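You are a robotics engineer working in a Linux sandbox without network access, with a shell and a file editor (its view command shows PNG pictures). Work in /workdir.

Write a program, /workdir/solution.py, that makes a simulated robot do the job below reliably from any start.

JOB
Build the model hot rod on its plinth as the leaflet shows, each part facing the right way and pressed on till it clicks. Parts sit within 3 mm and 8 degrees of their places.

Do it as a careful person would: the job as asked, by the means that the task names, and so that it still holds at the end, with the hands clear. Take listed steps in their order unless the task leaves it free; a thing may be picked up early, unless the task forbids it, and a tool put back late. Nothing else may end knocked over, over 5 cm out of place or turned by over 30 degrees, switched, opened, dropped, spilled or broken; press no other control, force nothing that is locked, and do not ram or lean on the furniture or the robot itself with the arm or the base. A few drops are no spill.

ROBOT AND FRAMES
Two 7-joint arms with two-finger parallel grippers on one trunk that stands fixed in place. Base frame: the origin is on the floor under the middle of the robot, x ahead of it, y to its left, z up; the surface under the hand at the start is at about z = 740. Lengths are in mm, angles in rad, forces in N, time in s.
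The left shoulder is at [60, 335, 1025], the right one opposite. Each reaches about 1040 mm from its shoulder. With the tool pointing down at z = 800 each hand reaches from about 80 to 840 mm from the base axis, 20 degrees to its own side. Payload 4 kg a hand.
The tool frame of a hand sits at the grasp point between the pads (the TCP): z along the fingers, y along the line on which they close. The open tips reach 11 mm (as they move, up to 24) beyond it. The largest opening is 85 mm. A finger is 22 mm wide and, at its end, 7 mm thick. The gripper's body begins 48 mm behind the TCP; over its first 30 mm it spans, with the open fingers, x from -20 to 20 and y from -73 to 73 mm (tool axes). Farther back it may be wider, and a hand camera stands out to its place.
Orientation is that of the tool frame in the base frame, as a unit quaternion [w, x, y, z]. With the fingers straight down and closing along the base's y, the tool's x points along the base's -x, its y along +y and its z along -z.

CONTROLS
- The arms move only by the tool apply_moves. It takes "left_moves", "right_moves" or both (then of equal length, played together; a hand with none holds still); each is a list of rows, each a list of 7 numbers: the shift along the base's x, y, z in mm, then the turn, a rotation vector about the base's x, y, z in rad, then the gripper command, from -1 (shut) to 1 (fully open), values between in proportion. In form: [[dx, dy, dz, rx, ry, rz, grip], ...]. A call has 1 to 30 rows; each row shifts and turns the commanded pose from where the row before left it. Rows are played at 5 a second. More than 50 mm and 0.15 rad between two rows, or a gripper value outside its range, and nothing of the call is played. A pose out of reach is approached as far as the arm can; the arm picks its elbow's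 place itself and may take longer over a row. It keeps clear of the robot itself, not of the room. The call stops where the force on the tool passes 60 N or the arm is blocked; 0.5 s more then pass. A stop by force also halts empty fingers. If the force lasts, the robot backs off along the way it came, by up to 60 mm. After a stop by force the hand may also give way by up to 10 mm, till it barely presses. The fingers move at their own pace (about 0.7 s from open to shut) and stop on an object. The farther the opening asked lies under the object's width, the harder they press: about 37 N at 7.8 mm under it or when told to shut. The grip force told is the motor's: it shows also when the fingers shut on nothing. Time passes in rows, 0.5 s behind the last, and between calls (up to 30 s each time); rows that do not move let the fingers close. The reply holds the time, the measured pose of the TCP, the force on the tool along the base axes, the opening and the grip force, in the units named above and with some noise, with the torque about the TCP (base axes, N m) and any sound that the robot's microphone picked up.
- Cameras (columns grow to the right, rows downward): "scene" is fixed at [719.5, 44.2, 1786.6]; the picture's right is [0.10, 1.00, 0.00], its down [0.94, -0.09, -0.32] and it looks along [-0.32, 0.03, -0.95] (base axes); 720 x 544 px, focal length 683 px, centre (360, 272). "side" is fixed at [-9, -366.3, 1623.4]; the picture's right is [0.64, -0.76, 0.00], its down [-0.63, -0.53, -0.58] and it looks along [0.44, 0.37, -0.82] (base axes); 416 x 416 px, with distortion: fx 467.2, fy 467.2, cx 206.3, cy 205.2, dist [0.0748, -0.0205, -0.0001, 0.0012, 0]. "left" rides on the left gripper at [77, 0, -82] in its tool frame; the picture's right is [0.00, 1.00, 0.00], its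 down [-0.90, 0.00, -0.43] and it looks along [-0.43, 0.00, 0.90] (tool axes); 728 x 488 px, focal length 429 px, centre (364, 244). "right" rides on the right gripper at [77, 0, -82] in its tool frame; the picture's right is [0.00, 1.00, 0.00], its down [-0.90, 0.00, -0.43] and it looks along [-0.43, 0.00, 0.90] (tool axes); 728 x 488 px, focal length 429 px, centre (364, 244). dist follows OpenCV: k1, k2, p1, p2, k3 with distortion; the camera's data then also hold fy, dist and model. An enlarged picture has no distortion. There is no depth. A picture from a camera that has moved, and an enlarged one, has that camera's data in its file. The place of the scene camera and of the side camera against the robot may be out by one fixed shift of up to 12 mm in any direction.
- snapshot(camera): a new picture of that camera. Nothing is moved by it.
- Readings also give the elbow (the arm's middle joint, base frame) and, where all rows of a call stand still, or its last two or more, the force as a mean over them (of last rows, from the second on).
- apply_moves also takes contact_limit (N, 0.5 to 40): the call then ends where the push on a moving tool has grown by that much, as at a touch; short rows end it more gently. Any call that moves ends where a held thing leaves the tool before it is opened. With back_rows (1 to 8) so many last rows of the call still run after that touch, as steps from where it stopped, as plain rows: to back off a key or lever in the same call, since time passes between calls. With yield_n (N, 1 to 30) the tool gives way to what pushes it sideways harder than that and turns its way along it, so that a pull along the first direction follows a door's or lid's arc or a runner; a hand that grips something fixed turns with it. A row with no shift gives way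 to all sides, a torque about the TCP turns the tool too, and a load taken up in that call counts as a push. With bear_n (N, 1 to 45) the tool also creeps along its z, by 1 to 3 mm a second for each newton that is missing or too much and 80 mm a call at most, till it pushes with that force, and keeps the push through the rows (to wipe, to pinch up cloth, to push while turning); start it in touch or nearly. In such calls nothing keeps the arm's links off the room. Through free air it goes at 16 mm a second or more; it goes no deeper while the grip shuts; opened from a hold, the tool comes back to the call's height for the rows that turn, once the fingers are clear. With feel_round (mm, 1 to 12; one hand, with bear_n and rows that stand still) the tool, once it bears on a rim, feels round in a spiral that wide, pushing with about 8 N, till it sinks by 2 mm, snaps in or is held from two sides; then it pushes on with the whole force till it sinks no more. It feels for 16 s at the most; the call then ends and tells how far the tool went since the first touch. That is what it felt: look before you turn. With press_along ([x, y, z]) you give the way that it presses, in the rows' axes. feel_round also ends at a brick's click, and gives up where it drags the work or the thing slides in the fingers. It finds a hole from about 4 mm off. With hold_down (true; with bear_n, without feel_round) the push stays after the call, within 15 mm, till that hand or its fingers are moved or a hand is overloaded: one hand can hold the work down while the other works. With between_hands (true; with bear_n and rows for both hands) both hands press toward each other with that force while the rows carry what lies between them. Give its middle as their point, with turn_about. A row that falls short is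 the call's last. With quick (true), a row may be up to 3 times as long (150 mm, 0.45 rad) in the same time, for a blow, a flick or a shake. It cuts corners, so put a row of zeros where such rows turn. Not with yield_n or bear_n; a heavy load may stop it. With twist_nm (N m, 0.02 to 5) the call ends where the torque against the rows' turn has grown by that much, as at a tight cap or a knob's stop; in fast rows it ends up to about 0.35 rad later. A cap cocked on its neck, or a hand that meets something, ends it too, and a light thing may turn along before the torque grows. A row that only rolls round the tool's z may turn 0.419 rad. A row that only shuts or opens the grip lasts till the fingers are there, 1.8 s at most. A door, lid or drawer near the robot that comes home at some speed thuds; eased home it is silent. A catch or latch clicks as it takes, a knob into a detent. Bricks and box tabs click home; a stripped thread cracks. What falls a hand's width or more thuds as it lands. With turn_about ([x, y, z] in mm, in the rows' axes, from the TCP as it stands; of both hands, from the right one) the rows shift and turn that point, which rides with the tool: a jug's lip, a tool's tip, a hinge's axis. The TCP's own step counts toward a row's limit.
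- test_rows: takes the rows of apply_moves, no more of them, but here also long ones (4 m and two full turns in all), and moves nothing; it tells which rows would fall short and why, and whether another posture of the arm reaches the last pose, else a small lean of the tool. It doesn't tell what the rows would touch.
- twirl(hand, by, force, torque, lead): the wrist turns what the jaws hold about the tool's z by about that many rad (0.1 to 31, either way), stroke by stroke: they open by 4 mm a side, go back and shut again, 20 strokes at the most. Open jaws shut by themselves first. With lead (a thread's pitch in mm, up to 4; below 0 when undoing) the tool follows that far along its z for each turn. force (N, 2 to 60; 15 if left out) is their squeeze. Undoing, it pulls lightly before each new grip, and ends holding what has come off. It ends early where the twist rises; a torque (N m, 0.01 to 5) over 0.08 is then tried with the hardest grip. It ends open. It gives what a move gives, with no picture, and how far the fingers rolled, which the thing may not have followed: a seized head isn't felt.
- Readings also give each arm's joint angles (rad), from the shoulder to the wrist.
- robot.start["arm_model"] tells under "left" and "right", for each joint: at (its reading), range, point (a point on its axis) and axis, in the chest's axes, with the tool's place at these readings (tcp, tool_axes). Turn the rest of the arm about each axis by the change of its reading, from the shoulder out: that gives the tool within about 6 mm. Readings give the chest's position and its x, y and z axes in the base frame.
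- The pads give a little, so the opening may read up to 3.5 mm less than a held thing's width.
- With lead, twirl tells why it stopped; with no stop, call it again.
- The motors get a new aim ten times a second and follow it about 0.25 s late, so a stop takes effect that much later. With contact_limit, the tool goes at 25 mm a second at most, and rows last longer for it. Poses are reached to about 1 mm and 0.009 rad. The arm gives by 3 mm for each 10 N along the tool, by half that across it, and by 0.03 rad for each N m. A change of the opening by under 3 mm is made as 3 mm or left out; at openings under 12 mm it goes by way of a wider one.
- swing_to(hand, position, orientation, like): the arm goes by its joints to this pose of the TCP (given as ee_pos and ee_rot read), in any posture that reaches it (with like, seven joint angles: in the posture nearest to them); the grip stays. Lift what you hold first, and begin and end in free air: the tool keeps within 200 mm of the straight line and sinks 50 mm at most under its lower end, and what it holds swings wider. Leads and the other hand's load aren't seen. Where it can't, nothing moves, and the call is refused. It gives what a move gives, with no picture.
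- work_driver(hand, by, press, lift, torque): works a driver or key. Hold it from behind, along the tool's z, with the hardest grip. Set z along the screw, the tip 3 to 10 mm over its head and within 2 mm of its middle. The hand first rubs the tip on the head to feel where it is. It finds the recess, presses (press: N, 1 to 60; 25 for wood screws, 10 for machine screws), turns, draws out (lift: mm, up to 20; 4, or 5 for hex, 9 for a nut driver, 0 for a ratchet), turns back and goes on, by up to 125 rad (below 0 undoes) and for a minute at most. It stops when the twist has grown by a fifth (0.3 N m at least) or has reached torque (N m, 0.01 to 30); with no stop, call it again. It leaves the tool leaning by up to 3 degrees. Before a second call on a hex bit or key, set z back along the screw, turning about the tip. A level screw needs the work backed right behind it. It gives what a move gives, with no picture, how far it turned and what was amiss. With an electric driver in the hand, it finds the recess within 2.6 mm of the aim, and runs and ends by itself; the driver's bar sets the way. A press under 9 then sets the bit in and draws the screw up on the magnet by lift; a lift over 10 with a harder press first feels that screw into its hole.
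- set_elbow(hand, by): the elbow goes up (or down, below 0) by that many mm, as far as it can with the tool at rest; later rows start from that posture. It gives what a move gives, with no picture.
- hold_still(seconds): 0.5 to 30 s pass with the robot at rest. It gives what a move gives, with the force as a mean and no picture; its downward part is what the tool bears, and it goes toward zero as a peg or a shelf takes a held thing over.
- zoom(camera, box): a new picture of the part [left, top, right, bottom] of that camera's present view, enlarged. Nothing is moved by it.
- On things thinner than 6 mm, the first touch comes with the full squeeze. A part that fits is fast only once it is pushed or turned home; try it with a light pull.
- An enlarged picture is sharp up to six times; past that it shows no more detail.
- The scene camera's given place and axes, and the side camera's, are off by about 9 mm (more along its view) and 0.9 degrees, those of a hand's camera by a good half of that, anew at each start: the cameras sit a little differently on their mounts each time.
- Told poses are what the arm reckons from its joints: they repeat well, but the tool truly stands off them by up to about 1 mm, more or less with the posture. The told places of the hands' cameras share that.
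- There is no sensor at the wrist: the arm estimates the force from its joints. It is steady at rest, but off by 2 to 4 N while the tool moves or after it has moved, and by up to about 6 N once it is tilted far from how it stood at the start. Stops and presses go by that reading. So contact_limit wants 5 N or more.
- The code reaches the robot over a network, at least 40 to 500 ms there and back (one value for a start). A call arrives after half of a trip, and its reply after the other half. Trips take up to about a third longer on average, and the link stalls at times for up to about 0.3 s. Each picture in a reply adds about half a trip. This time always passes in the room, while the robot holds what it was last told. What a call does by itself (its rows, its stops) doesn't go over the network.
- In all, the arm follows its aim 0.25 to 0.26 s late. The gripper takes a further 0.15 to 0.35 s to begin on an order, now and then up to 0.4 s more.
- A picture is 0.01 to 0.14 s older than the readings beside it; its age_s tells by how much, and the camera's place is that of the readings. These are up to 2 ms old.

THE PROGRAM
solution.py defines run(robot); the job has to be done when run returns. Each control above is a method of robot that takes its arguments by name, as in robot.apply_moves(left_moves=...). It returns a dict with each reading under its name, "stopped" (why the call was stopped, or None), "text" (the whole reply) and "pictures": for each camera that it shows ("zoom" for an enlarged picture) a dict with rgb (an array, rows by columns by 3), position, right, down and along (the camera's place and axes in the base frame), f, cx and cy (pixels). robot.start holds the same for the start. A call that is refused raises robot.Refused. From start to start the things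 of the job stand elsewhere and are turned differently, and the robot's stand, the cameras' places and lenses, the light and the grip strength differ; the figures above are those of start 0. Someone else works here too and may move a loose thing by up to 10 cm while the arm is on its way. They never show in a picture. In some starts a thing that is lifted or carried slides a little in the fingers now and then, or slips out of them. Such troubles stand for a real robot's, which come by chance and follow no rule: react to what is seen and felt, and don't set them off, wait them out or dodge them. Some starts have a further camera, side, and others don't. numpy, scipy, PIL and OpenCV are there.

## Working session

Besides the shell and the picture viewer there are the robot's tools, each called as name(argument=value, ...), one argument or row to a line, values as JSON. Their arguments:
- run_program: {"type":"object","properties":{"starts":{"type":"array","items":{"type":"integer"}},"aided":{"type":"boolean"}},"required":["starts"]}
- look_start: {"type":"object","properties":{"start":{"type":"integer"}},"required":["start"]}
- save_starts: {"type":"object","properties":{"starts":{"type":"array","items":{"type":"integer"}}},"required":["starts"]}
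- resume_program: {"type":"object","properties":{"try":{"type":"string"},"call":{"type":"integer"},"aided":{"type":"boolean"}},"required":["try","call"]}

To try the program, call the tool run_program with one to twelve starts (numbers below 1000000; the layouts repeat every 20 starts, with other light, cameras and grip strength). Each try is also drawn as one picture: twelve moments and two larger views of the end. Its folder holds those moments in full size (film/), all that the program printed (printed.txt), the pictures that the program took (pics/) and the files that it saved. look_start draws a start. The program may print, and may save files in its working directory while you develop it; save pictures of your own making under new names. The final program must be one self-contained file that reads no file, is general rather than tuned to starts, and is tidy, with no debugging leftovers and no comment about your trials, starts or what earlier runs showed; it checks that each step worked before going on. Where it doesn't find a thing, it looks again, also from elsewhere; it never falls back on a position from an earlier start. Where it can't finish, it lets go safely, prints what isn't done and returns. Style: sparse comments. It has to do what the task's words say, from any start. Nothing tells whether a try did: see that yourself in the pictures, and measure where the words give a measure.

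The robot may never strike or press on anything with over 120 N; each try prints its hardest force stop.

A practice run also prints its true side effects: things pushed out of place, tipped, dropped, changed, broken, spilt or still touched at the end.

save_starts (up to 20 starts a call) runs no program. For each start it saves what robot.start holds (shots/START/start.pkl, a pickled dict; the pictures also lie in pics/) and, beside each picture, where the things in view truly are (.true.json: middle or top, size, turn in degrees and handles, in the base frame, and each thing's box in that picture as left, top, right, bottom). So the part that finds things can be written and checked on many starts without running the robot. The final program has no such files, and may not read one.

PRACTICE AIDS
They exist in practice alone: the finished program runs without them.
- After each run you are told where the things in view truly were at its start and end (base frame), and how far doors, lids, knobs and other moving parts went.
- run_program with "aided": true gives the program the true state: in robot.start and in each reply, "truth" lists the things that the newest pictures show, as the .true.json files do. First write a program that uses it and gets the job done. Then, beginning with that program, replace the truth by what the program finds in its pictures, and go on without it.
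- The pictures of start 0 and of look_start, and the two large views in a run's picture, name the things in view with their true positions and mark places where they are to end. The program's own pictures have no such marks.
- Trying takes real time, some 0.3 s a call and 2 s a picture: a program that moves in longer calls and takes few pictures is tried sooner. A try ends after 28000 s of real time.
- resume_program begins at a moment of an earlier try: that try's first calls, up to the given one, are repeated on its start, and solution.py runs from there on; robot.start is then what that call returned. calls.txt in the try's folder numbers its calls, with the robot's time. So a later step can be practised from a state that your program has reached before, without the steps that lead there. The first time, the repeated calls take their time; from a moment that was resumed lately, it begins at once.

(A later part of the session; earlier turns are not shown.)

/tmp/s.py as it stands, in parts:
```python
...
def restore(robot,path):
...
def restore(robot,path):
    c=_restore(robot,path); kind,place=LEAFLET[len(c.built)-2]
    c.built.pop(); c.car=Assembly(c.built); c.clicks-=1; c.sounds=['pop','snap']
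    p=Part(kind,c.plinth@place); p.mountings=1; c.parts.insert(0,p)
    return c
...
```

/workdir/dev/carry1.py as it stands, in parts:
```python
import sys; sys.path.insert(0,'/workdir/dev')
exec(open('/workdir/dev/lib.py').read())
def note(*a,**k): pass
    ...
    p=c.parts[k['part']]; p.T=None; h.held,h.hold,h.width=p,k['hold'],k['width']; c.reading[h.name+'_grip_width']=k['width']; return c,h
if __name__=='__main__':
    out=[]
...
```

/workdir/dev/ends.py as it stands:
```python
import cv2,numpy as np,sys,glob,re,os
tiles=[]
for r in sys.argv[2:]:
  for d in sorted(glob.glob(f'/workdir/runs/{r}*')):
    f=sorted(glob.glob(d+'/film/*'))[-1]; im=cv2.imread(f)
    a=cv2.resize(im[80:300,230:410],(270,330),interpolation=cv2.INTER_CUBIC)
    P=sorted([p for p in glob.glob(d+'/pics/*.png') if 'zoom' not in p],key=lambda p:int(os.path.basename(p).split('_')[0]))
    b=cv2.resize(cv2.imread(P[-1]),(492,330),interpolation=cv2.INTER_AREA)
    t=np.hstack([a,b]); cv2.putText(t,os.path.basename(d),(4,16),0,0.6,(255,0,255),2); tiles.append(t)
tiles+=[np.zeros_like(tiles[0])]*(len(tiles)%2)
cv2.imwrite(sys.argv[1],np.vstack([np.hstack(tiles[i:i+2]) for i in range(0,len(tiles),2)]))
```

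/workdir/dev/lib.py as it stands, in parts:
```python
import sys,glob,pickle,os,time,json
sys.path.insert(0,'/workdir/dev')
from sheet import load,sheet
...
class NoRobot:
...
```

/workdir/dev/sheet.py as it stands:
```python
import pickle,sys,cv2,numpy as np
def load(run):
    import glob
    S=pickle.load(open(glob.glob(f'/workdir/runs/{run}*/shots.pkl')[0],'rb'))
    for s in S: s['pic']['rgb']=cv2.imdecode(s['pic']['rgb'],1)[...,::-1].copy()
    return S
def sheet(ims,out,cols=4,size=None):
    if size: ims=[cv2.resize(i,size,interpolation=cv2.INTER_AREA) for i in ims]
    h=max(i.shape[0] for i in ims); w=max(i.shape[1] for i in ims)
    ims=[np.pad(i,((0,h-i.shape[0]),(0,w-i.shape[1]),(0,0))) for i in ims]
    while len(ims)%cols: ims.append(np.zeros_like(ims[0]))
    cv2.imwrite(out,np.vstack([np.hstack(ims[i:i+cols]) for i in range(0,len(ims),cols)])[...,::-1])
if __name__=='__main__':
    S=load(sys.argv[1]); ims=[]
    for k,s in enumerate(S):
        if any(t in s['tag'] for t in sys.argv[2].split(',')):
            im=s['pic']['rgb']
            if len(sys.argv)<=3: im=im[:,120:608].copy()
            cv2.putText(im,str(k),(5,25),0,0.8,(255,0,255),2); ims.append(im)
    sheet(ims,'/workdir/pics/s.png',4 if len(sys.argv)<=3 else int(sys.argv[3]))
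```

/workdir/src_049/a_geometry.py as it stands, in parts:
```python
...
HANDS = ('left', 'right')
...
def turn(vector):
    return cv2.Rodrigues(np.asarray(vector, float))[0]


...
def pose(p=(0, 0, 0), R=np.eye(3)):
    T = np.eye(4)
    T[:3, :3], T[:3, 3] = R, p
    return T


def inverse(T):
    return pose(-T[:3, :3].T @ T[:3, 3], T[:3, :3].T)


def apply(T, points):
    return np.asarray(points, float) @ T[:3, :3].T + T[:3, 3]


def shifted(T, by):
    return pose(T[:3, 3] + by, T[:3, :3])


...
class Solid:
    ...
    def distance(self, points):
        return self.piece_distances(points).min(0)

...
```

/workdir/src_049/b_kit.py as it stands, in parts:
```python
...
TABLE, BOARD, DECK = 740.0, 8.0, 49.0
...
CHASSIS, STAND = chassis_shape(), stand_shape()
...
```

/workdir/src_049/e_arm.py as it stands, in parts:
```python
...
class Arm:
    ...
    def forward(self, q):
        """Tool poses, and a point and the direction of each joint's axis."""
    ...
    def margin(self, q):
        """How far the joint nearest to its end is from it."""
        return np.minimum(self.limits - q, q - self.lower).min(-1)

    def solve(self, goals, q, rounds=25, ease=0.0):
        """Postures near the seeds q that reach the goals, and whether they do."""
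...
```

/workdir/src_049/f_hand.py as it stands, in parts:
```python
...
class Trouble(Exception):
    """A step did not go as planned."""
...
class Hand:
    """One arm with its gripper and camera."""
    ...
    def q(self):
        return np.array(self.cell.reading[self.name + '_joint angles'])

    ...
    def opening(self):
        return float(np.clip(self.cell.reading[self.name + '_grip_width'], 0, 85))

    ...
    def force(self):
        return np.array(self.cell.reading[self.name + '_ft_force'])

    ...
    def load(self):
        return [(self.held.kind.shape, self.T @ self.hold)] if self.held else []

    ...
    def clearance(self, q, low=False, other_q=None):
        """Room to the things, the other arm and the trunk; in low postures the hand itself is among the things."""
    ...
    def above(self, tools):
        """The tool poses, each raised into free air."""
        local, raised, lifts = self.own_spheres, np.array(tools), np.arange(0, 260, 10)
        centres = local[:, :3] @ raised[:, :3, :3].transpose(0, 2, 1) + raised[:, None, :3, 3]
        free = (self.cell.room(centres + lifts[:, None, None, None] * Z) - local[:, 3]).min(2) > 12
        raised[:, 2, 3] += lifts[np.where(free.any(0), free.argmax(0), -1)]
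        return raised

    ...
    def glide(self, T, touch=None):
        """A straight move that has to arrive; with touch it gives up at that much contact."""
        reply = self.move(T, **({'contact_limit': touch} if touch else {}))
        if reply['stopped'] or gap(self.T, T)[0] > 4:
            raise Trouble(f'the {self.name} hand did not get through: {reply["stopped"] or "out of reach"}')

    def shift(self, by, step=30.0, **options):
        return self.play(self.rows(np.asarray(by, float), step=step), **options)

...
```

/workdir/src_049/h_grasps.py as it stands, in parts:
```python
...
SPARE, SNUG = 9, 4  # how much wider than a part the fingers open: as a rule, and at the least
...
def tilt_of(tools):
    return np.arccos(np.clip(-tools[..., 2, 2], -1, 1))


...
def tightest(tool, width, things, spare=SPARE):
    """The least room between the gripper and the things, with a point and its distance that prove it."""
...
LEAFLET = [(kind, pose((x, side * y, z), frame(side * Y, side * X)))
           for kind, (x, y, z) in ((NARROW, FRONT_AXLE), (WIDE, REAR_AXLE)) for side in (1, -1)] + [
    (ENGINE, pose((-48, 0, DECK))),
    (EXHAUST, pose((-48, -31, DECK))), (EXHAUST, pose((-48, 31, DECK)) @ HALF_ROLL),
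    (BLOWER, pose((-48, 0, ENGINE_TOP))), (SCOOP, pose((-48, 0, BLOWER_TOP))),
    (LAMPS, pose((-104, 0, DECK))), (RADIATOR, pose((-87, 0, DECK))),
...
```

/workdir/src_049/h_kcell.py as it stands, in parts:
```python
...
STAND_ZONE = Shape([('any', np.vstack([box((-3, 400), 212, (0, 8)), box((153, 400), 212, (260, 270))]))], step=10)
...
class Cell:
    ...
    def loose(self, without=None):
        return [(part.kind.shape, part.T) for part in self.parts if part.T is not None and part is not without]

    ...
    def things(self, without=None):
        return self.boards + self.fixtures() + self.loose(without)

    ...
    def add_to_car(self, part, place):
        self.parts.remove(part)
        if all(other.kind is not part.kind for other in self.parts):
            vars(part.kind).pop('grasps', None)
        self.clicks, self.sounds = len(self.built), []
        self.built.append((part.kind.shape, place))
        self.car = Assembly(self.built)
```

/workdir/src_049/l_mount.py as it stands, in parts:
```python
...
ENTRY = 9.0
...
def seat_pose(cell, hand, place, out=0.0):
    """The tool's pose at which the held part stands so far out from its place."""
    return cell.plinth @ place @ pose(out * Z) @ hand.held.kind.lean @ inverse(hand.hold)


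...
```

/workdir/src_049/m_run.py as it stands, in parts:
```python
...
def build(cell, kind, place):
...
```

View /tmp/w.png

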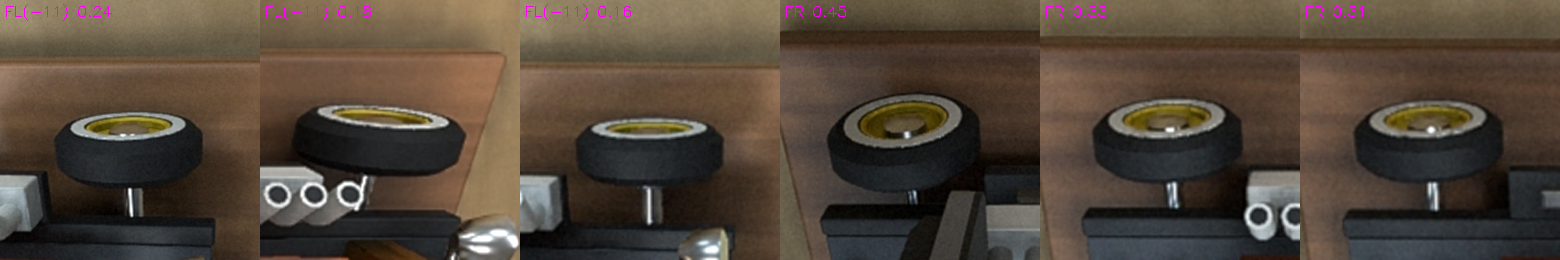

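run_program(
  starts=[435,436,437,438,439,440,441],
)

```text
start 435: the program ran to its end; ended at 2483 s after 1494 calls; force stops 0; side effects: none; picture: runs/050_start435/film.png
truly, at the start (base frame, mm): chassis plinth middle [420.0, 108.0, 767.0], turned 20.0 degrees; narrow wheel middle [303.0, 397.0, 768.0], turned -95.0 degrees; narrow wheel middle [296.0, 308.0, 768.0], turned -95.0 degrees; wide wheel middle [294.0, -58.0, 773.0], turned -94.0 degrees; wide wheel middle [287.0, -148.0, 773.0], turned -94.0 degrees; engine block middle [368.0, 349.0, 766.0], turned 65.0 degrees; ribbed blower middle [408.0, 427.0, 758.0], turned -82.0 degrees; air scoop middle [518.0, 529.0, 752.0], turned -110.0 degrees; radiator middle [451.0, 287.0, 754.0], turned 154.0 degrees; headlamp bar middle [528.0, 323.0, 754.0], turned -102.0 degrees; exhaust stack middle [497.0, 458.0, 755.0], turned 22.0 degrees; exhaust stack middle [343.0, 472.0, 747.0], turned -13.0 degrees; car body middle [424.0, -132.0, 766.0], turned 179.0 degrees; bucket seat middle [443.0, -230.0, 759.0], turned 73.0 degrees; bucket seat middle [487.0, -240.0, 759.0], turned -53.0 degrees; steering column middle [558.0, -254.0, 758.0], turned -2.0 degrees
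truly, at the end (base frame, mm): chassis plinth middle [419.0, 106.0, 767.0], turned 20.0 degrees; narrow wheel middle [350.0, 37.0, 777.0], turned 20.0 degrees; narrow wheel middle [322.0, 116.0, 777.0], turned 20.0 degrees; wide wheel middle [505.0, 90.0, 782.0], turned 20.0 degrees; wide wheel middle [476.0, 173.0, 782.0], turned 20.0 degrees; engine block middle [377.0, 91.0, 806.0], turned 19.0 degrees; ribbed blower middle [369.0, 89.0, 828.0], turned 20.0 degrees; air scoop middle [373.0, 90.0, 842.0], turned 20.0 degrees; radiator middle [337.0, 77.0, 811.0], turned 19.0 degrees; headlamp bar middle [321.0, 71.0, 800.0], turned 19.0 degrees; exhaust stack middle [363.0, 122.0, 805.0], turned 20.0 degrees; exhaust stack middle [385.0, 59.0, 805.0], turned -161.0 degrees; car body middle [444.0, 115.0, 807.0], turned 20.0 degrees; bucket seat middle [463.0, 109.0, 819.0], turned 20.0 degrees; bucket seat middle [454.0, 132.0, 819.0], turned 20.0 degrees; steering column middle [436.0, 99.0, 819.0], turned 19.0 degrees
Trying the narrow wheel again, because the place of the narrow wheel is out of reach.
Trying the air scoop again, because the left arm was stopped: stopped (left hand): the held thing left the tool; the commanded pose is now the measured one.
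Trying the steering column again, because the right hand did not get through: out of reach.
Trying the seat again, because the seat is not in the grip.
Trying the seat again, because the seat is not where it was.
The hot rod is built.

start 436: the program ran to its end; ended at 2319 s after 1294 calls; force stops 0; side effects: none; picture: runs/050_start436/film.png
truly, at the start (base frame, mm): chassis plinth middle [491.0, 149.0, 767.0], turned -159.0 degrees; narrow wheel middle [365.0, 408.0, 768.0], turned -100.0 degrees; narrow wheel middle [350.0, 319.0, 768.0], turned -100.0 degrees; wide wheel middle [358.0, -146.0, 773.0], turned -90.0 degrees; wide wheel middle [359.0, -236.0, 773.0], turned -90.0 degrees; engine block middle [586.0, 377.0, 766.0], turned 92.0 degrees; ribbed blower middle [601.0, 299.0, 758.0], turned 162.0 degrees; air scoop middle [561.0, 524.0, 757.0], turned -58.0 degrees; radiator middle [518.0, 308.0, 754.0], turned -146.0 degrees; headlamp bar middle [490.0, 432.0, 754.0], turned 170.0 degrees; exhaust stack middle [557.0, 472.0, 755.0], turned -97.0 degrees; exhaust stack middle [388.0, 478.0, 747.0], turned -29.0 degrees; car body middle [499.0, -17.0, 763.0], turned 89.0 degrees; bucket seat middle [496.0, -267.0, 759.0], turned 145.0 degrees; bucket seat middle [584.0, -271.0, 759.0], turned 6.0 degrees; steering column middle [649.0, -283.0, 748.0], turned -91.0 degrees
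truly, at the end (base frame, mm): chassis plinth middle [493.0, 151.0, 767.0], turned -159.0 degrees; narrow wheel middle [560.0, 221.0, 777.0], turned -159.0 degrees; narrow wheel middle [590.0, 143.0, 777.0], turned -159.0 degrees; wide wheel middle [407.0, 165.0, 782.0], turned -159.0 degrees; wide wheel middle [438.0, 82.0, 782.0], turned -159.0 degrees; engine block middle [535.0, 167.0, 806.0], turned -159.0 degrees; ribbed blower middle [543.0, 169.0, 828.0], turned -160.0 degrees; air scoop middle [539.0, 168.0, 842.0], turned -160.0 degrees; radiator middle [575.0, 182.0, 811.0], turned -159.0 degrees; headlamp bar middle [590.0, 188.0, 800.0], turned -160.0 degrees; exhaust stack middle [550.0, 136.0, 805.0], turned -159.0 degrees; exhaust stack middle [526.0, 199.0, 805.0], turned 21.0 degrees; car body middle [469.0, 141.0, 807.0], turned -159.0 degrees; bucket seat middle [459.0, 124.0, 819.0], turned -159.0 degrees; bucket seat middle [450.0, 147.0, 819.0], turned -159.0 degrees; steering column middle [476.0, 157.0, 819.0], turned -158.0 degrees
Trying the wide wheel again, because the right hand did not get through: out of reach.
Trying the steering column again, because the right hand did not get through: stopped in row 3 (right hand): the force on the tool changed by as much as was asked; the commanded pose now lies on the row's line, as far along as the tool got.
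The hot rod is built.

start 437: the program ran to its end; ended at 2166 s after 1274 calls; force stops 0; side effects: none; picture: runs/050_start437/film.png
truly, at the start (base frame, mm): chassis plinth middle [524.0, 24.0, 767.0], turned -17.0 degrees; narrow wheel middle [408.0, 357.0, 768.0], turned -96.0 degrees; narrow wheel middle [400.0, 268.0, 768.0], turned -96.0 degrees; wide wheel middle [412.0, -178.0, 773.0], turned -102.0 degrees; wide wheel middle [393.0, -266.0, 773.0], turned -102.0 degrees; engine block middle [498.0, 212.0, 766.0], turned 1.0 degrees; ribbed blower middle [634.0, 296.0, 758.0], turned 51.0 degrees; air scoop middle [693.0, 435.0, 752.0], turned -175.0 degrees; radiator middle [679.0, 221.0, 753.0], turned 0.0 degrees; headlamp bar middle [590.0, 254.0, 754.0], turned 7.0 degrees; exhaust stack middle [585.0, 356.0, 755.0], turned -175.0 degrees; exhaust stack middle [643.0, 365.0, 765.0], turned -90.0 degrees; car body middle [557.0, -141.0, 765.0], turned -74.0 degrees; bucket seat middle [487.0, -326.0, 759.0], turned -35.0 degrees; bucket seat middle [443.0, -350.0, 755.0], turned -20.0 degrees; steering column middle [642.0, -395.0, 755.0], turned -115.0 degrees
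truly, at the end (base frame, mm): chassis plinth middle [524.0, 24.0, 767.0], turned -17.0 degrees; narrow wheel middle [428.0, 9.0, 777.0], turned -17.0 degrees; narrow wheel middle [452.0, 90.0, 777.0], turned -17.0 degrees; wide wheel middle [584.0, -40.0, 782.0], turned -17.0 degrees; wide wheel middle [610.0, 45.0, 782.0], turned -17.0 degrees; engine block middle [481.0, 37.0, 806.0], turned -17.0 degrees; ribbed blower middle [474.0, 39.0, 828.0], turned -17.0 degrees; air scoop middle [477.0, 38.0, 842.0], turned -17.0 degrees; radiator middle [441.0, 49.0, 811.0], turned -17.0 degrees; headlamp bar middle [425.0, 54.0, 800.0], turned -16.0 degrees; exhaust stack middle [469.0, 6.0, 805.0], turned 164.0 degrees; exhaust stack middle [488.0, 70.0, 805.0], turned -17.0 degrees; car body middle [549.0, 17.0, 807.0], turned -17.0 degrees; bucket seat middle [561.0, 0.0, 819.0], turned -17.0 degrees; bucket seat middle [568.0, 24.0, 819.0], turned -17.0 degrees; steering column middle [534.0, 8.0, 819.0], turned -16.0 degrees
The hot rod is built.

start 438: the program ran to its end; ended at 2234 s after 1252 calls; force stops 0; side effects: none; picture: runs/050_start438/film.png
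truly, at the start (base frame, mm): chassis plinth middle [501.0, 79.0, 767.0], turned 19.0 degrees; narrow wheel middle [344.0, 385.0, 768.0], turned -94.0 degrees; narrow wheel middle [337.0, 295.0, 768.0], turned -94.0 degrees; wide wheel middle [355.0, -112.0, 773.0], turned -86.0 degrees; wide wheel middle [361.0, -202.0, 773.0], turned -86.0 degrees; engine block middle [481.0, 312.0, 766.0], turned -46.0 degrees; ribbed blower middle [455.0, 425.0, 758.0], turned -90.0 degrees; air scoop middle [572.0, 542.0, 749.0], turned 63.0 degrees; radiator middle [411.0, 301.0, 751.0], turned -180.0 degrees; headlamp bar middle [538.0, 403.0, 754.0], turned 131.0 degrees; exhaust stack middle [407.0, 444.0, 747.0], turned -179.0 degrees; exhaust stack middle [592.0, 465.0, 765.0], turned -90.0 degrees; car body middle [458.0, -91.0, 766.0], turned -125.0 degrees; bucket seat middle [470.0, -234.0, 759.0], turned -87.0 degrees; bucket seat middle [436.0, -301.0, 757.0], turned 176.0 degrees; steering column middle [625.0, -257.0, 755.0], turned -37.0 degrees
truly, at the end (base frame, mm): chassis plinth middle [502.0, 78.0, 767.0], turned 18.0 degrees; narrow wheel middle [432.0, 11.0, 777.0], turned 18.0 degrees; narrow wheel middle [406.0, 91.0, 777.0], turned 18.0 degrees; wide wheel middle [588.0, 60.0, 782.0], turned 18.0 degrees; wide wheel middle [561.0, 144.0, 782.0], turned 18.0 degrees; engine block middle [460.0, 64.0, 806.0], turned 18.0 degrees; ribbed blower middle [452.0, 62.0, 828.0], turned 17.0 degrees; air scoop middle [456.0, 63.0, 842.0], turned 18.0 degrees; radiator middle [420.0, 51.0, 811.0], turned 19.0 degrees; headlamp bar middle [404.0, 46.0, 800.0], turned 18.0 degrees; exhaust stack middle [467.0, 31.0, 805.0], turned -162.0 degrees; exhaust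 stack middle [446.0, 95.0, 805.0], turned 18.0 degrees; car body middle [527.0, 86.0, 807.0], turned 18.0 degrees; bucket seat middle [546.0, 79.0, 819.0], turned 18.0 degrees; bucket seat middle [538.0, 103.0, 819.0], turned 18.0 degrees; steering column middle [519.0, 70.0, 819.0], turned 18.0 degrees
Trying the headlamp bar again, because the headlamp bar is not in the grip.
Trying the headlamp bar again, because the headlamp bar is not where it was.
The hot rod is built.

start 439: the program ran to its end; ended at 2564 s after 1445 calls; force stops 0; side effects: none; picture: runs/050_start439/film.png
truly, at the start (base frame, mm): chassis plinth middle [442.0, 1.0, 767.0], turned -22.0 degrees; narrow wheel middle [316.0, 335.0, 768.0], turned -92.0 degrees; narrow wheel middle [313.0, 245.0, 768.0], turned -92.0 degrees; wide wheel middle [302.0, -178.0, 773.0], turned -83.0 degrees; wide wheel middle [313.0, -267.0, 773.0], turned -83.0 degrees; engine block middle [573.0, 289.0, 766.0], turned 7.0 degrees; ribbed blower middle [491.0, 177.0, 758.0], turned -155.0 degrees; air scoop middle [450.0, 409.0, 757.0], turned 23.0 degrees; radiator middle [418.0, 220.0, 754.0], turned 143.0 degrees; headlamp bar middle [477.0, 295.0, 754.0], turned 112.0 degrees; exhaust stack middle [460.0, 345.0, 755.0], turned 33.0 degrees; exhaust stack middle [331.0, 159.0, 747.0], turned -47.0 degrees; car body middle [406.0, -190.0, 766.0], turned -33.0 degrees; bucket seat middle [480.0, -359.0, 759.0], turned -85.0 degrees; bucket seat middle [516.0, -356.0, 759.0], turned -52.0 degrees; steering column middle [403.0, -390.0, 754.0], turned 102.0 degrees
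truly, at the end (base frame, mm): chassis plinth middle [442.0, 0.0, 767.0], turned -22.0 degrees; narrow wheel middle [345.0, -6.0, 777.0], turned -22.0 degrees; narrow wheel middle [376.0, 72.0, 777.0], turned -22.0 degrees; wide wheel middle [496.0, -69.0, 782.0], turned -22.0 degrees; wide wheel middle [529.0, 13.0, 782.0], turned -22.0 degrees; engine block middle [400.0, 17.0, 806.0], turned -22.0 degrees; ribbed blower middle [393.0, 20.0, 828.0], turned -21.0 degrees; air scoop middle [396.0, 18.0, 842.0], turned -22.0 degrees; radiator middle [361.0, 33.0, 811.0], turned -22.0 degrees; headlamp bar middle [345.0, 39.0, 800.0], turned -23.0 degrees; exhaust stack middle [410.0, 49.0, 805.0], turned -22.0 degrees; exhaust stack middle [385.0, -13.0, 805.0], turned 158.0 degrees; car body middle [466.0, -10.0, 807.0], turned -22.0 degrees; bucket seat middle [486.0, -4.0, 819.0], turned -21.0 degrees; bucket seat middle [476.0, -27.0, 819.0], turned -22.0 degrees; steering column middle [450.0, -17.0, 819.0], turned -22.0 degrees
Trying the engine block again, because the engine block is not in the grip.
Trying the engine block again, because the engine block is not where it was.
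Trying the headlamp bar again, because the left arm was stopped: stopped (left hand): the held thing left the tool; the commanded pose is now the measured one.
Trying the windscreen again, because the fingers have no room to put the windscreen on.
The hot rod is built.

start 440: the program ran to its end; ended at 2725 s after 1431 calls; force stops 0; side effects: none; picture: runs/050_start440/film.png
truly, at the start (base frame, mm): chassis plinth middle [520.0, 70.0, 767.0], turned -90.0 degrees; narrow wheel middle [339.0, 420.0, 768.0], turned -87.0 degrees; narrow wheel middle [344.0, 331.0, 768.0], turned -87.0 degrees; wide wheel middle [361.0, -154.0, 773.0], turned -96.0 degrees; wide wheel middle [352.0, -244.0, 773.0], turned -96.0 degrees; engine block middle [436.0, 259.0, 766.0], turned -139.0 degrees; ribbed blower middle [642.0, 350.0, 750.0], turned 82.0 degrees; air scoop middle [445.0, 495.0, 751.0], turned -164.0 degrees; radiator middle [604.0, 291.0, 754.0], turned -126.0 degrees; headlamp bar middle [438.0, 370.0, 754.0], turned 88.0 degrees; exhaust stack middle [522.0, 415.0, 765.0], turned 90.0 degrees; exhaust stack middle [567.0, 407.0, 755.0], turned -1.0 degrees; car body middle [438.0, -210.0, 766.0], turned 43.0 degrees; bucket seat middle [566.0, -324.0, 759.0], turned -173.0 degrees; bucket seat middle [400.0, -278.0, 755.0], turned -12.0 degrees; steering column middle [431.0, -326.0, 754.0], turned -89.0 degrees
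truly, at the end (base frame, mm): chassis plinth middle [523.0, 70.0, 767.0], turned -90.0 degrees; narrow wheel middle [482.0, 158.0, 777.0], turned -90.0 degrees; narrow wheel middle [566.0, 158.0, 777.0], turned -90.0 degrees; wide wheel middle [479.0, -6.0, 782.0], turned -90.0 degrees; wide wheel middle [567.0, -6.0, 782.0], turned -90.0 degrees; engine block middle [523.0, 115.0, 806.0], turned -90.0 degrees; ribbed blower middle [523.0, 123.0, 828.0], turned -90.0 degrees; air scoop middle [523.0, 119.0, 842.0], turned -90.0 degrees; radiator middle [524.0, 157.0, 811.0], turned -91.0 degrees; headlamp bar middle [524.0, 174.0, 800.0], turned -90.0 degrees; exhaust stack middle [557.0, 118.0, 805.0], turned -90.0 degrees; exhaust stack middle [490.0, 118.0, 805.0], turned 90.0 degrees; car body middle [523.0, 44.0, 807.0], turned -90.0 degrees; bucket seat middle [510.0, 28.0, 819.0], turned -90.0 degrees; bucket seat middle [536.0, 28.0, 819.0], turned -90.0 degrees; steering column middle [511.0, 57.0, 819.0], turned -89.0 degrees
Trying the narrow wheel again, because the place of the narrow wheel is out of reach.
Trying the narrow wheel again, because the place of the narrow wheel is out of reach.
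Trying the narrow wheel again, because the place of the narrow wheel is out of reach.
Trying the wide wheel again, because no clear way for the right arm.
Trying the steering column again, because the steering column is not where it was.
The hot rod is built.

start 441: the program ran to its end; ended at 2237 s after 1277 calls; force stops 0; side effects: none; picture: runs/050_start441/film.png
truly, at the start (base frame, mm): chassis plinth middle [399.0, 83.0, 767.0], turned -157.0 degrees; narrow wheel middle [240.0, 382.0, 768.0], turned -91.0 degrees; narrow wheel middle [238.0, 292.0, 768.0], turned -91.0 degrees; wide wheel middle [256.0, -124.0, 773.0], turned -93.0 degrees; wide wheel middle [251.0, -214.0, 773.0], turned -93.0 degrees; engine block middle [329.0, 305.0, 766.0], turned 63.0 degrees; ribbed blower middle [381.0, 391.0, 758.0], turned -70.0 degrees; air scoop middle [355.0, 446.0, 757.0], turned -90.0 degrees; radiator middle [429.0, 235.0, 753.0], turned -90.0 degrees; headlamp bar middle [480.0, 306.0, 754.0], turned -85.0 degrees; exhaust stack middle [302.0, 421.0, 747.0], turned 99.0 degrees; exhaust stack middle [493.0, 415.0, 765.0], turned -90.0 degrees; car body middle [326.0, -117.0, 766.0], turned -89.0 degrees; bucket seat middle [501.0, -382.0, 755.0], turned 99.0 degrees; bucket seat middle [308.0, -348.0, 751.0], turned 54.0 degrees; steering column middle [438.0, -302.0, 758.0], turned -52.0 degrees
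truly, at the end (base frame, mm): chassis plinth middle [400.0, 84.0, 767.0], turned -157.0 degrees; narrow wheel middle [465.0, 157.0, 777.0], turned -157.0 degrees; narrow wheel middle [498.0, 79.0, 777.0], turned -157.0 degrees; wide wheel middle [313.0, 95.0, 782.0], turned -157.0 degrees; wide wheel middle [347.0, 14.0, 782.0], turned -157.0 degrees; engine block middle [442.0, 101.0, 806.0], turned -157.0 degrees; ribbed blower middle [449.0, 104.0, 828.0], turned -157.0 degrees; air scoop middle [446.0, 103.0, 842.0], turned -157.0 degrees; radiator middle [481.0, 118.0, 811.0], turned -157.0 degrees; headlamp bar middle [496.0, 124.0, 800.0], turned -157.0 degrees; exhaust stack middle [432.0, 134.0, 805.0], turned 23.0 degrees; exhaust stack middle [458.0, 71.0, 805.0], turned -157.0 degrees; car body middle [376.0, 74.0, 807.0], turned -157.0 degrees; bucket seat middle [357.0, 79.0, 819.0], turned -157.0 degrees; bucket seat middle [366.0, 56.0, 819.0], turned -158.0 degrees; steering column middle [383.0, 90.0, 819.0], turned -157.0 degrees
Trying the exhaust again, because the exhaust is not in the grip.
Trying the exhaust again, because the exhaust is not where it was.
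The hot rod is built.
```

```bash
cd /workdir && python3 dev/ends.py /tmp/ends.png 050_start
```

```text
(no output)
```

View /tmp/ends.png

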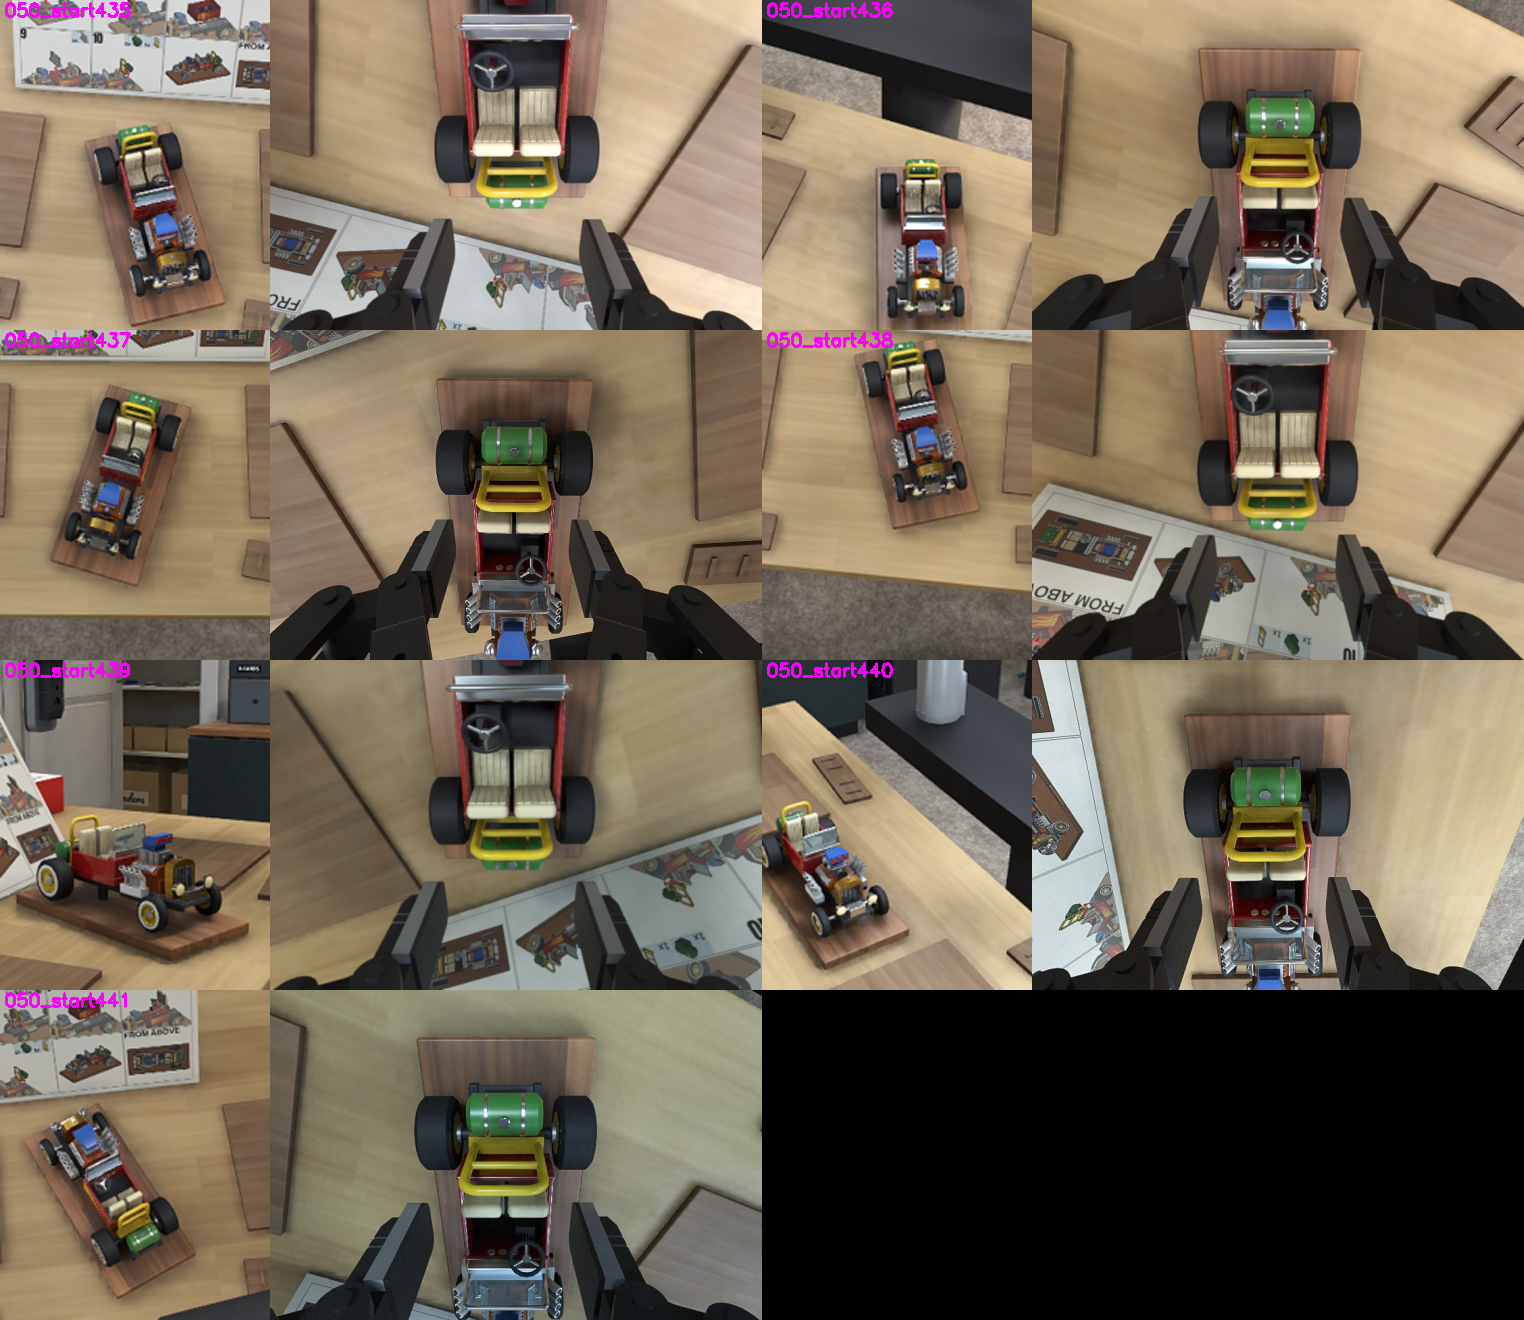

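```bash
cd /workdir && for r in 041 042 043 046; do ls -d runs/${r}_* | wc -l; done; grep -h "TROUBLE" runs/04[1-6]_*/log.txt | sed 's/.*TROUBLE //' | cut -c1-75 | sed 's/left\|right/X/g' | sort | uniq -c | sort -rn | head -40; grep -l "place of the narrow wheel is out" runs/*/log.txt runs/*/printed.txt; grep -l "no clear way" runs/*/log.txt runs/*/printed.txt;  grep -l "through: out of reach" runs/*/log.txt runs/*/printed.txt
```

```text
7
7
7
7
     27 the pictures of the roll bar disagree 
     26 the car is not to be seen 
     21 the seat has not clicked on 
     10 the car comes up with the seat 
      8 the X arm was stopped: stopped (X hand): the held thing X the tool
      5 the X arm was stopped: stopped (X hand): the held thing X the to
      4 the place of the narrow wheel is out of reach 
      4 no clear way for the X arm 
      3 the narrow wheel does not go onto its peg 
      2 the headlamp bar is not where it was 
      2 the headlamp bar is not in the grip 
      2 the engine block is not where it was 
      2 the engine block is not in the grip 
      2 the X hand did not get through: stopped in row 3 (X hand): the held
      1 the windscreen has not clicked on 
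      1 the tank is not in the grip 
      1 the tank has tumbled in the grip 
      1 the steering column is not where it was 
      1 the steering column is not in the grip 
      1 the steering column has turned in the grip 
      1 the seat is not where it was 
      1 the seat is not to be made out in the grip 
      1 the radiator is not where it was 
      1 the radiator is not in the grip 
      1 the pictures of the tank disagree 
      1 the pictures of the headlamp bar disagree 
      1 the pictures of the exhaust disagree 
      1 the narrow wheel has not clicked on 
      1 the fingers have no room to put the tank on 
      1 the fingers have no room to put the steering column on 
      1 the exhaust is not to be made out in the grip 
      1 the car has been moved 
      1 the X hand did not get through: stopped in row 3 (X hand): the force 
      1 the X hand did not get through: stopped in row 3 (X hand): the forc
      1 the X hand did not get through: out of reach 
runs/030_start15/log.txt
runs/040_start300/log.txt
runs/041_start315/log.txt
runs/042_start400/log.txt
runs/046_start415/log.txt
runs/050_start435/printed.txt
runs/050_start440/printed.txt
runs/023_start4/log.txt
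runs/026_start5/log.txt
runs/026_start9/log.txt
runs/030_start13/log.txt
runs/030_start14/log.txt
runs/030_start15/log.txt
runs/031_start31/log.txt
runs/039_start251/log.txt
runs/040_start303/log.txt
runs/042_start400/log.txt
runs/042_start403/log.txt
runs/043_start411/log.txt
runs/046_start431/log.txt
runs/047_start420/printed.txt
runs/047_start423/printed.txt
runs/050_start440/printed.txt
runs/031_start38/log.txt
runs/041_start312/log.txt
runs/050_start435/printed.txt
runs/050_start436/printed.txt
```

View /workdir/runs/050_start440/film.png

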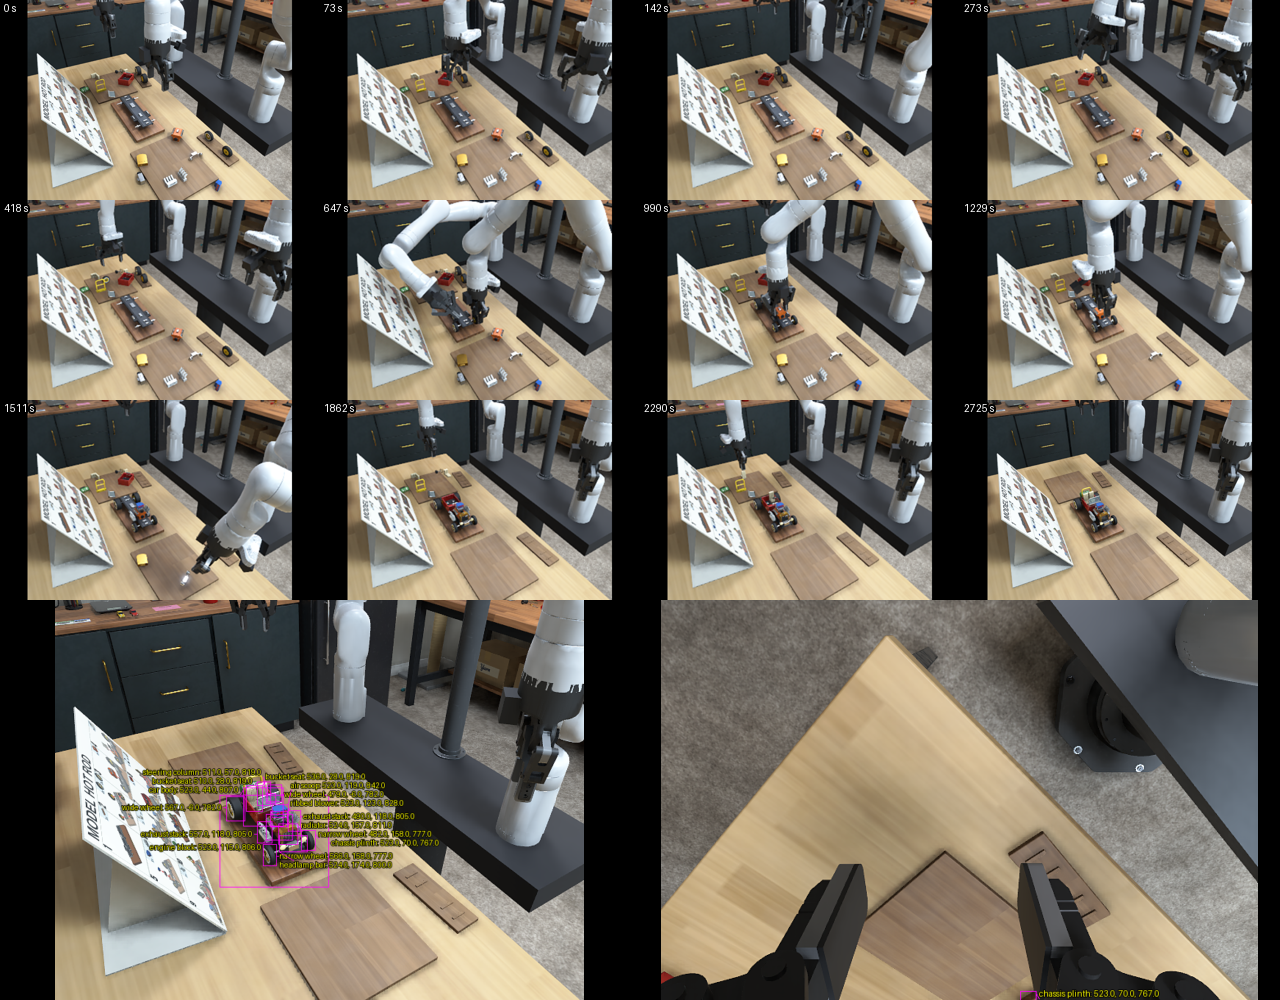

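```bash
cd /workdir && ls -t dev | head -70 | tr '\n' ' '; python3 - <<'EOF'
import json,glob
for s in range(20):
    seen={}
    for j in glob.glob(f'/workdir/shots/{s}/pics/*.true.json'):
        for t in json.load(open(j))['things']:
            if 'plinth' in t['name']: seen=t
    print(s,seen.get('centre'),{k:v for k,v in seen.items() if 'turn' in k or 'yaw' in k},end='; ')
EOF
```

```text
ends.py carry2.py carry1.py final.py sum.sh x7.py x6.py lib.py x5.py ed.py hd2.py bias2.py seg.sh dev.py hd.py t4.py t3.py t2.py t1.py lg.sh carfit.py bias.py x4.py xr.py retune.py pfit.py x3.py raw.py routes.py from.sh sf.py x2.py x1.py p6.py p5.py lab.pkl p4.py p2.py tune.py init0.pkl scene7.pkl scene6.pkl scene4.pkl scene2.pkl scene1.pkl scene0.pkl chassis2.pkl rec.py xh.py corr0.pkl chassis.pkl models.py ortho.py cal005.pkl ba.py sheet.py survey_head.py 0 [520.0, 70.0, 767.0] {'yaw': -90.0}; 1 [399.0, 83.0, 767.0] {'yaw': -157.0}; 2 [482.0, 151.0, 767.0] {'yaw': -5.0}; 3 [599.0, -43.0, 767.0] {'yaw': -88.0}; 4 [403.0, 23.0, 767.0] {'yaw': 92.0}; 5 [495.0, 122.0, 767.0] {'yaw': -2.0}; 6 [364.0, 14.0, 767.0] {'yaw': -42.0}; 7 [569.0, -77.0, 767.0] {'yaw': -180.0}; 8 [420.0, 129.0, 767.0] {'yaw': -148.0}; 9 [427.0, 29.0, 767.0] {'yaw': 173.0}; 10 [449.0, 15.0, 767.0] {'yaw': 15.0}; 11 [470.0, 70.0, 767.0] {'yaw': -90.0}; 12 [495.0, 28.0, 767.0] {'yaw': -30.0}; 13 [435.0, 79.0, 767.0] {'yaw': 169.0}; 14 [425.0, 12.0, 767.0] {'yaw': -64.0}; 15 [420.0, 108.0, 767.0] {'yaw': 20.0}; 16 [491.0, 149.0, 767.0] {'yaw': -159.0}; 17 [524.0, 24.0, 767.0] {'yaw': -17.0}; 18 [501.0, 79.0, 767.0] {'yaw': 19.0}; 19 [442.0, 1.0, 767.0] {'yaw': -22.0}; 
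```

```bash
cd /workdir && cat > dev/dry.py <<'EOF'
import sys; sys.path.insert(0,'/workdir/dev')
exec(open('/workdir/dev/lib.py').read())
import io,contextlib
def note(*a,**k): pass
class Fake:
    class Refused(Exception): pass
    def __init__(s,c): s.c=c; s.start=c.robot.start; s.r=dict(c.reading,stopped=None,heard=None); s.block={h:0 for h in HANDS}
    def put(s,n,q):
        T=s.c.hands[n].arm.forward(q)[0][0]; x,y,z,w=Rotation.from_matrix(T[:3,:3]).as_quat()
        s.r=dict(s.r); s.r[n+'_joint angles']=list(q); s.r[n+'_ee_pos']=list(T[:3,3]); s.r[n+'_ee_rot']=[w,x,y,z]; s.r[n+'_ft_force']=[0,0,0]
    def swing_to(s,hand,position,orientation,like): s.put(hand,np.array(like)); return s.r
    def hold_still(s,seconds): return s.r
    def apply_moves(s,left_moves=None,right_moves=None,bear_n=None,**k):
        n='left' if left_moves else 'right'; h=s.c.hands[n]; T=h.T; q=h.q
        for row in left_moves or right_moves:
            if any(row[:6]):
                T=pose(T[:3,3]+row[:3],turn(np.array(row[3:6]))@T[:3,:3]); q=h.arm.solve(T[None],q[None])[0][0]
        s.put(n,q); w=(row[6]+1)*42.5
        if w>s.block[n] and h.held: s.block[n]=0
        s.r[n+'_grip_width']=max(w,s.block[n])
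        if bear_n: s.r[n+'_ft_force']=[0,0,38]
        return s.r
_pp=plan_pick
def plan_pick(c,h,part,aside):
    plan=_pp(c,h,part,aside); h.next_width=plan[1]; return plan
_so=Hand.set_opening
def so(h,o):
    h.cell.robot.block[h.name]=getattr(h,'next_width',0) if o==0 and sys._getframe(1).f_code.co_name=='take' else 0
    return _so(h,o)
Hand.set_opening=so
def examine(c,h,p): pass
def check_hold(c,h): pass
def sight(c,h): return True
def look_closely(c,h,p): return True
def search_for(c,p): p.given_up=True; return False
def feed(h,goal,way,unloaded,force): h.shift(((goal[:3,3]-h.T[:3,3])@way)*way); return 0
Hand.feed=feed
def engage(c,h,place,aim,stops):
    seat=seat_pose(c,h,place)
    if tightest(seat,h.width,c.things(),SNUG)[0]<0.3: raise Trouble('no room for fingers')
    h.glide(seat); return True
def secure(c,h,p,place): c.add_to_car(p,place)
_pd=put_down; N=[0]
def put_down(*a): N[0]+=1; return _pd(*a)
BASES=[d for d in sorted(glob.glob('/workdir/runs/04[1236]_start*')) if os.path.exists(d+'/state_m0.pkl')]
def layout(seed,steps=None):
    rng=np.random.default_rng(seed)
    while True:
        d=BASES[rng.integers(len(BASES))]; c=restore(NoRobot(),d+'/state_m0.pkl')
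        if any(p.T is None for p in c.parts): continue
        yaw=rng.uniform(-np.pi,np.pi); P=pose(c.plinth[:3,3],turn(yaw*Z))
        pts=apply(P,CHASSIS.spots); low=pts[pts[:,2]<TABLE+14]
        if min(shape.distance(apply(inverse(T),low)).min() for shape,T in c.boards+c.loose()+[(STAND_ZONE,c.stand)])>8: break
    by=np.array([rng.uniform(355,610),rng.uniform(-85,160),c.plinth[2,3]])-c.plinth[:3,3]
    c.plinth=shifted(P,by); c.stand=shifted(c.stand,by); c.boards=[(s,shifted(T,by)) for s,T in c.boards]; c.mats={h:shifted(T,by) for h,T in c.mats.items()}
    for p in c.parts: p.T=shifted(p.T,by)
    c.robot=Fake(c); c.mishaps=(Trouble,)
    for h in c.hands.values(): c.robot.put(h.name,h.q)
    c.reading=c.robot.r
    return c,f'{seed} {os.path.basename(d)} at {c.plinth[:2,3].round()} yaw {np.degrees(yaw):.0f}'
def dry(seed,steps=18):
    c,label=layout(seed); out=io.StringIO(); t=time.time(); N[0]=0; res='ok'
    with contextlib.redirect_stdout(out):
        try:
            for kind,place in LEAFLET[:steps]: build(c,kind,place)
        except Trouble as e: res='FAILED '+str(e)
    from collections import Counter
    print(label,res,'puts',N[0],'%.0fs'%(time.time()-t),dict(Counter(l.replace('Trying the ','').replace(' again, because',':') for l in out.getvalue().splitlines())) or '',flush=True)
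if __name__=='__main__':
    for seed in range(int(sys.argv[1]),int(sys.argv[2])): dry(seed,int(sys.argv[3]))
EOF
export OMP_NUM_THREADS=1 OPENBLAS_NUM_THREADS=1; timeout 560 python3 dev/dry.py 0 3 18 > /tmp/d0.txt 2>&1 & OMP_NUM_THREADS=1 timeout 560 python3 dev/dry.py 3 6 18 2>&1 | tail -20; wait; tail -20 /tmp/d0.txt
```

```text
3 041_start312 at [503. -62.] yaw 108 ok puts 13 140s {'headlamp bar: the place of the headlamp bar is out of reach.': 3}
4 043_start413 at [604. -65.] yaw 4 ok puts 10 116s 
5 043_start411 at [486. -15.] yaw 111 ok puts 7 114s 
0 043_start410 at [359. 114.] yaw -165 ok puts 13 126s 
1 042_start406 at [392. 147.] yaw 162 ok puts 9 110s 
2 042_start400 at [378.  62.] yaw 113 ok puts 12 121s 
```

```bash
cd /workdir && export OMP_NUM_THREADS=1 OPENBLAS_NUM_THREADS=1; python3 dev/dry.py 6 36 18 > /tmp/d0.txt 2>&1 & python3 dev/dry.py 36 66 18 > /tmp/d1.txt 2>&1; wait; echo done
```

```text
Still running in the background as job /tmp/bash_jobs.1000/0537799a6796 (pid 16991).
```

```bash
sleep 570; cat /tmp/d0.txt /tmp/d1.txt | grep -v "s $" | cut -c1-260; cat /tmp/d0.txt /tmp/d1.txt | wc -l
```

```text
13 046_start428 at [596.  65.] yaw -152 ok puts 22 192s {'blower: the place of the blower is out of reach.': 1}
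38 042_start406 at [517. 143.] yaw 79 ok puts 12 125s {'tank: the place of the tank is out of reach.': 3}
42 041_start312 at [574.  86.] yaw -22 ok puts 15 124s {'roll bar: the place of the roll bar is out of reach.': 3}
45 046_start418 at [550. 114.] yaw 10 ok puts 13 128s {'tank: the place of the tank is out of reach.': 3}
30
```

```bash
cd /workdir && cat > /tmp/d2.py <<'EOF'
__name__='x'; exec(open('/workdir/dev/dry.py').read())
_bo=bring_over
def bring_over(c,h,place):
    try: return _bo(c,h,place)
    except NoWay as e:
        kind=h.held.kind; seat=seat_pose(c,h,place); back=(kind.depth+ENTRY)*(c.plinth@place)[:3,2]
        res=[]
        for seeds in (8,60):
            starts=np.vstack([h.q,h.seeds[:seeds-1]]); q,re=h.arm.solve(np.repeat(seat[None],seeds,0),starts,30,ease=0.35)
            m=h.arm.margin(q)>0.08; cl=h.clearance(q,True); up=h.above([shifted(seat,back)]); hi,r2=h.arm.solve(np.repeat(up,seeds,0),q)
            ok=re&m&(cl>8); ok2=ok&r2&(h.arm.margin(hi)>0.08)&(h.clearance(hi)>6)&(abs(hi-q).max(1)<1)
            res.append((int(re.sum()),int((re&m).sum()),int(ok.sum()),int(ok2.sum()),np.round(cl[re&m].max() if (re&m).any() else -99,1)))
        k=np.flatnonzero(ok)
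        print(e,res,'tilt',np.degrees(tilt_of(seat)).round(),'lift',(up[0,2,3]-seat[2,3]).round(),[(r2[i],h.arm.margin(hi[i]).round(2),h.clearance(hi[i:i+1])[0].round(),abs(hi-q)[i].max().round(2)) for i in k[:3]],file=sys.stderr); raise SystemExit
for s in map(int,sys.argv[1:]):
    try: dry(s)
    except SystemExit: pass
EOF
OMP_NUM_THREADS=1 timeout 575 python3 /tmp/d2.py 3 13 38 42 2>&1 | sed 's/np.float64//g; s/np.//g' | cut -c1-300
```

```text
the place of the headlamp bar is out of reach [(8, 8, 8, 0, (185.4)), (46, 46, 46, 0, (185.4))] tilt 5.0 lift 104.0 [(False_, (0.02), (-3.0), (0.41)), (False_, (0.02), (-2.0), (0.39)), (False_, (0.02), (4.0), (0.42))]
the place of the blower is out of reach [(6, 6, 6, 0, (166.4)), (44, 44, 44, 0, (166.4))] tilt 23.0 lift 74.0 [(False_, (0.02), (11.0), (0.32)), (False_, (0.02), (11.0), (0.33)), (False_, (0.02), (10.0), (0.31))]
the place of the tank is out of reach [(4, 4, 4, 0, (169.1)), (42, 42, 42, 0, (169.1))] tilt 7.0 lift 94.0 [(False_, (0.02), (11.0), (0.41)), (False_, (0.02), (12.0), (0.41)), (False_, (0.02), (9.0), (0.39))]
```

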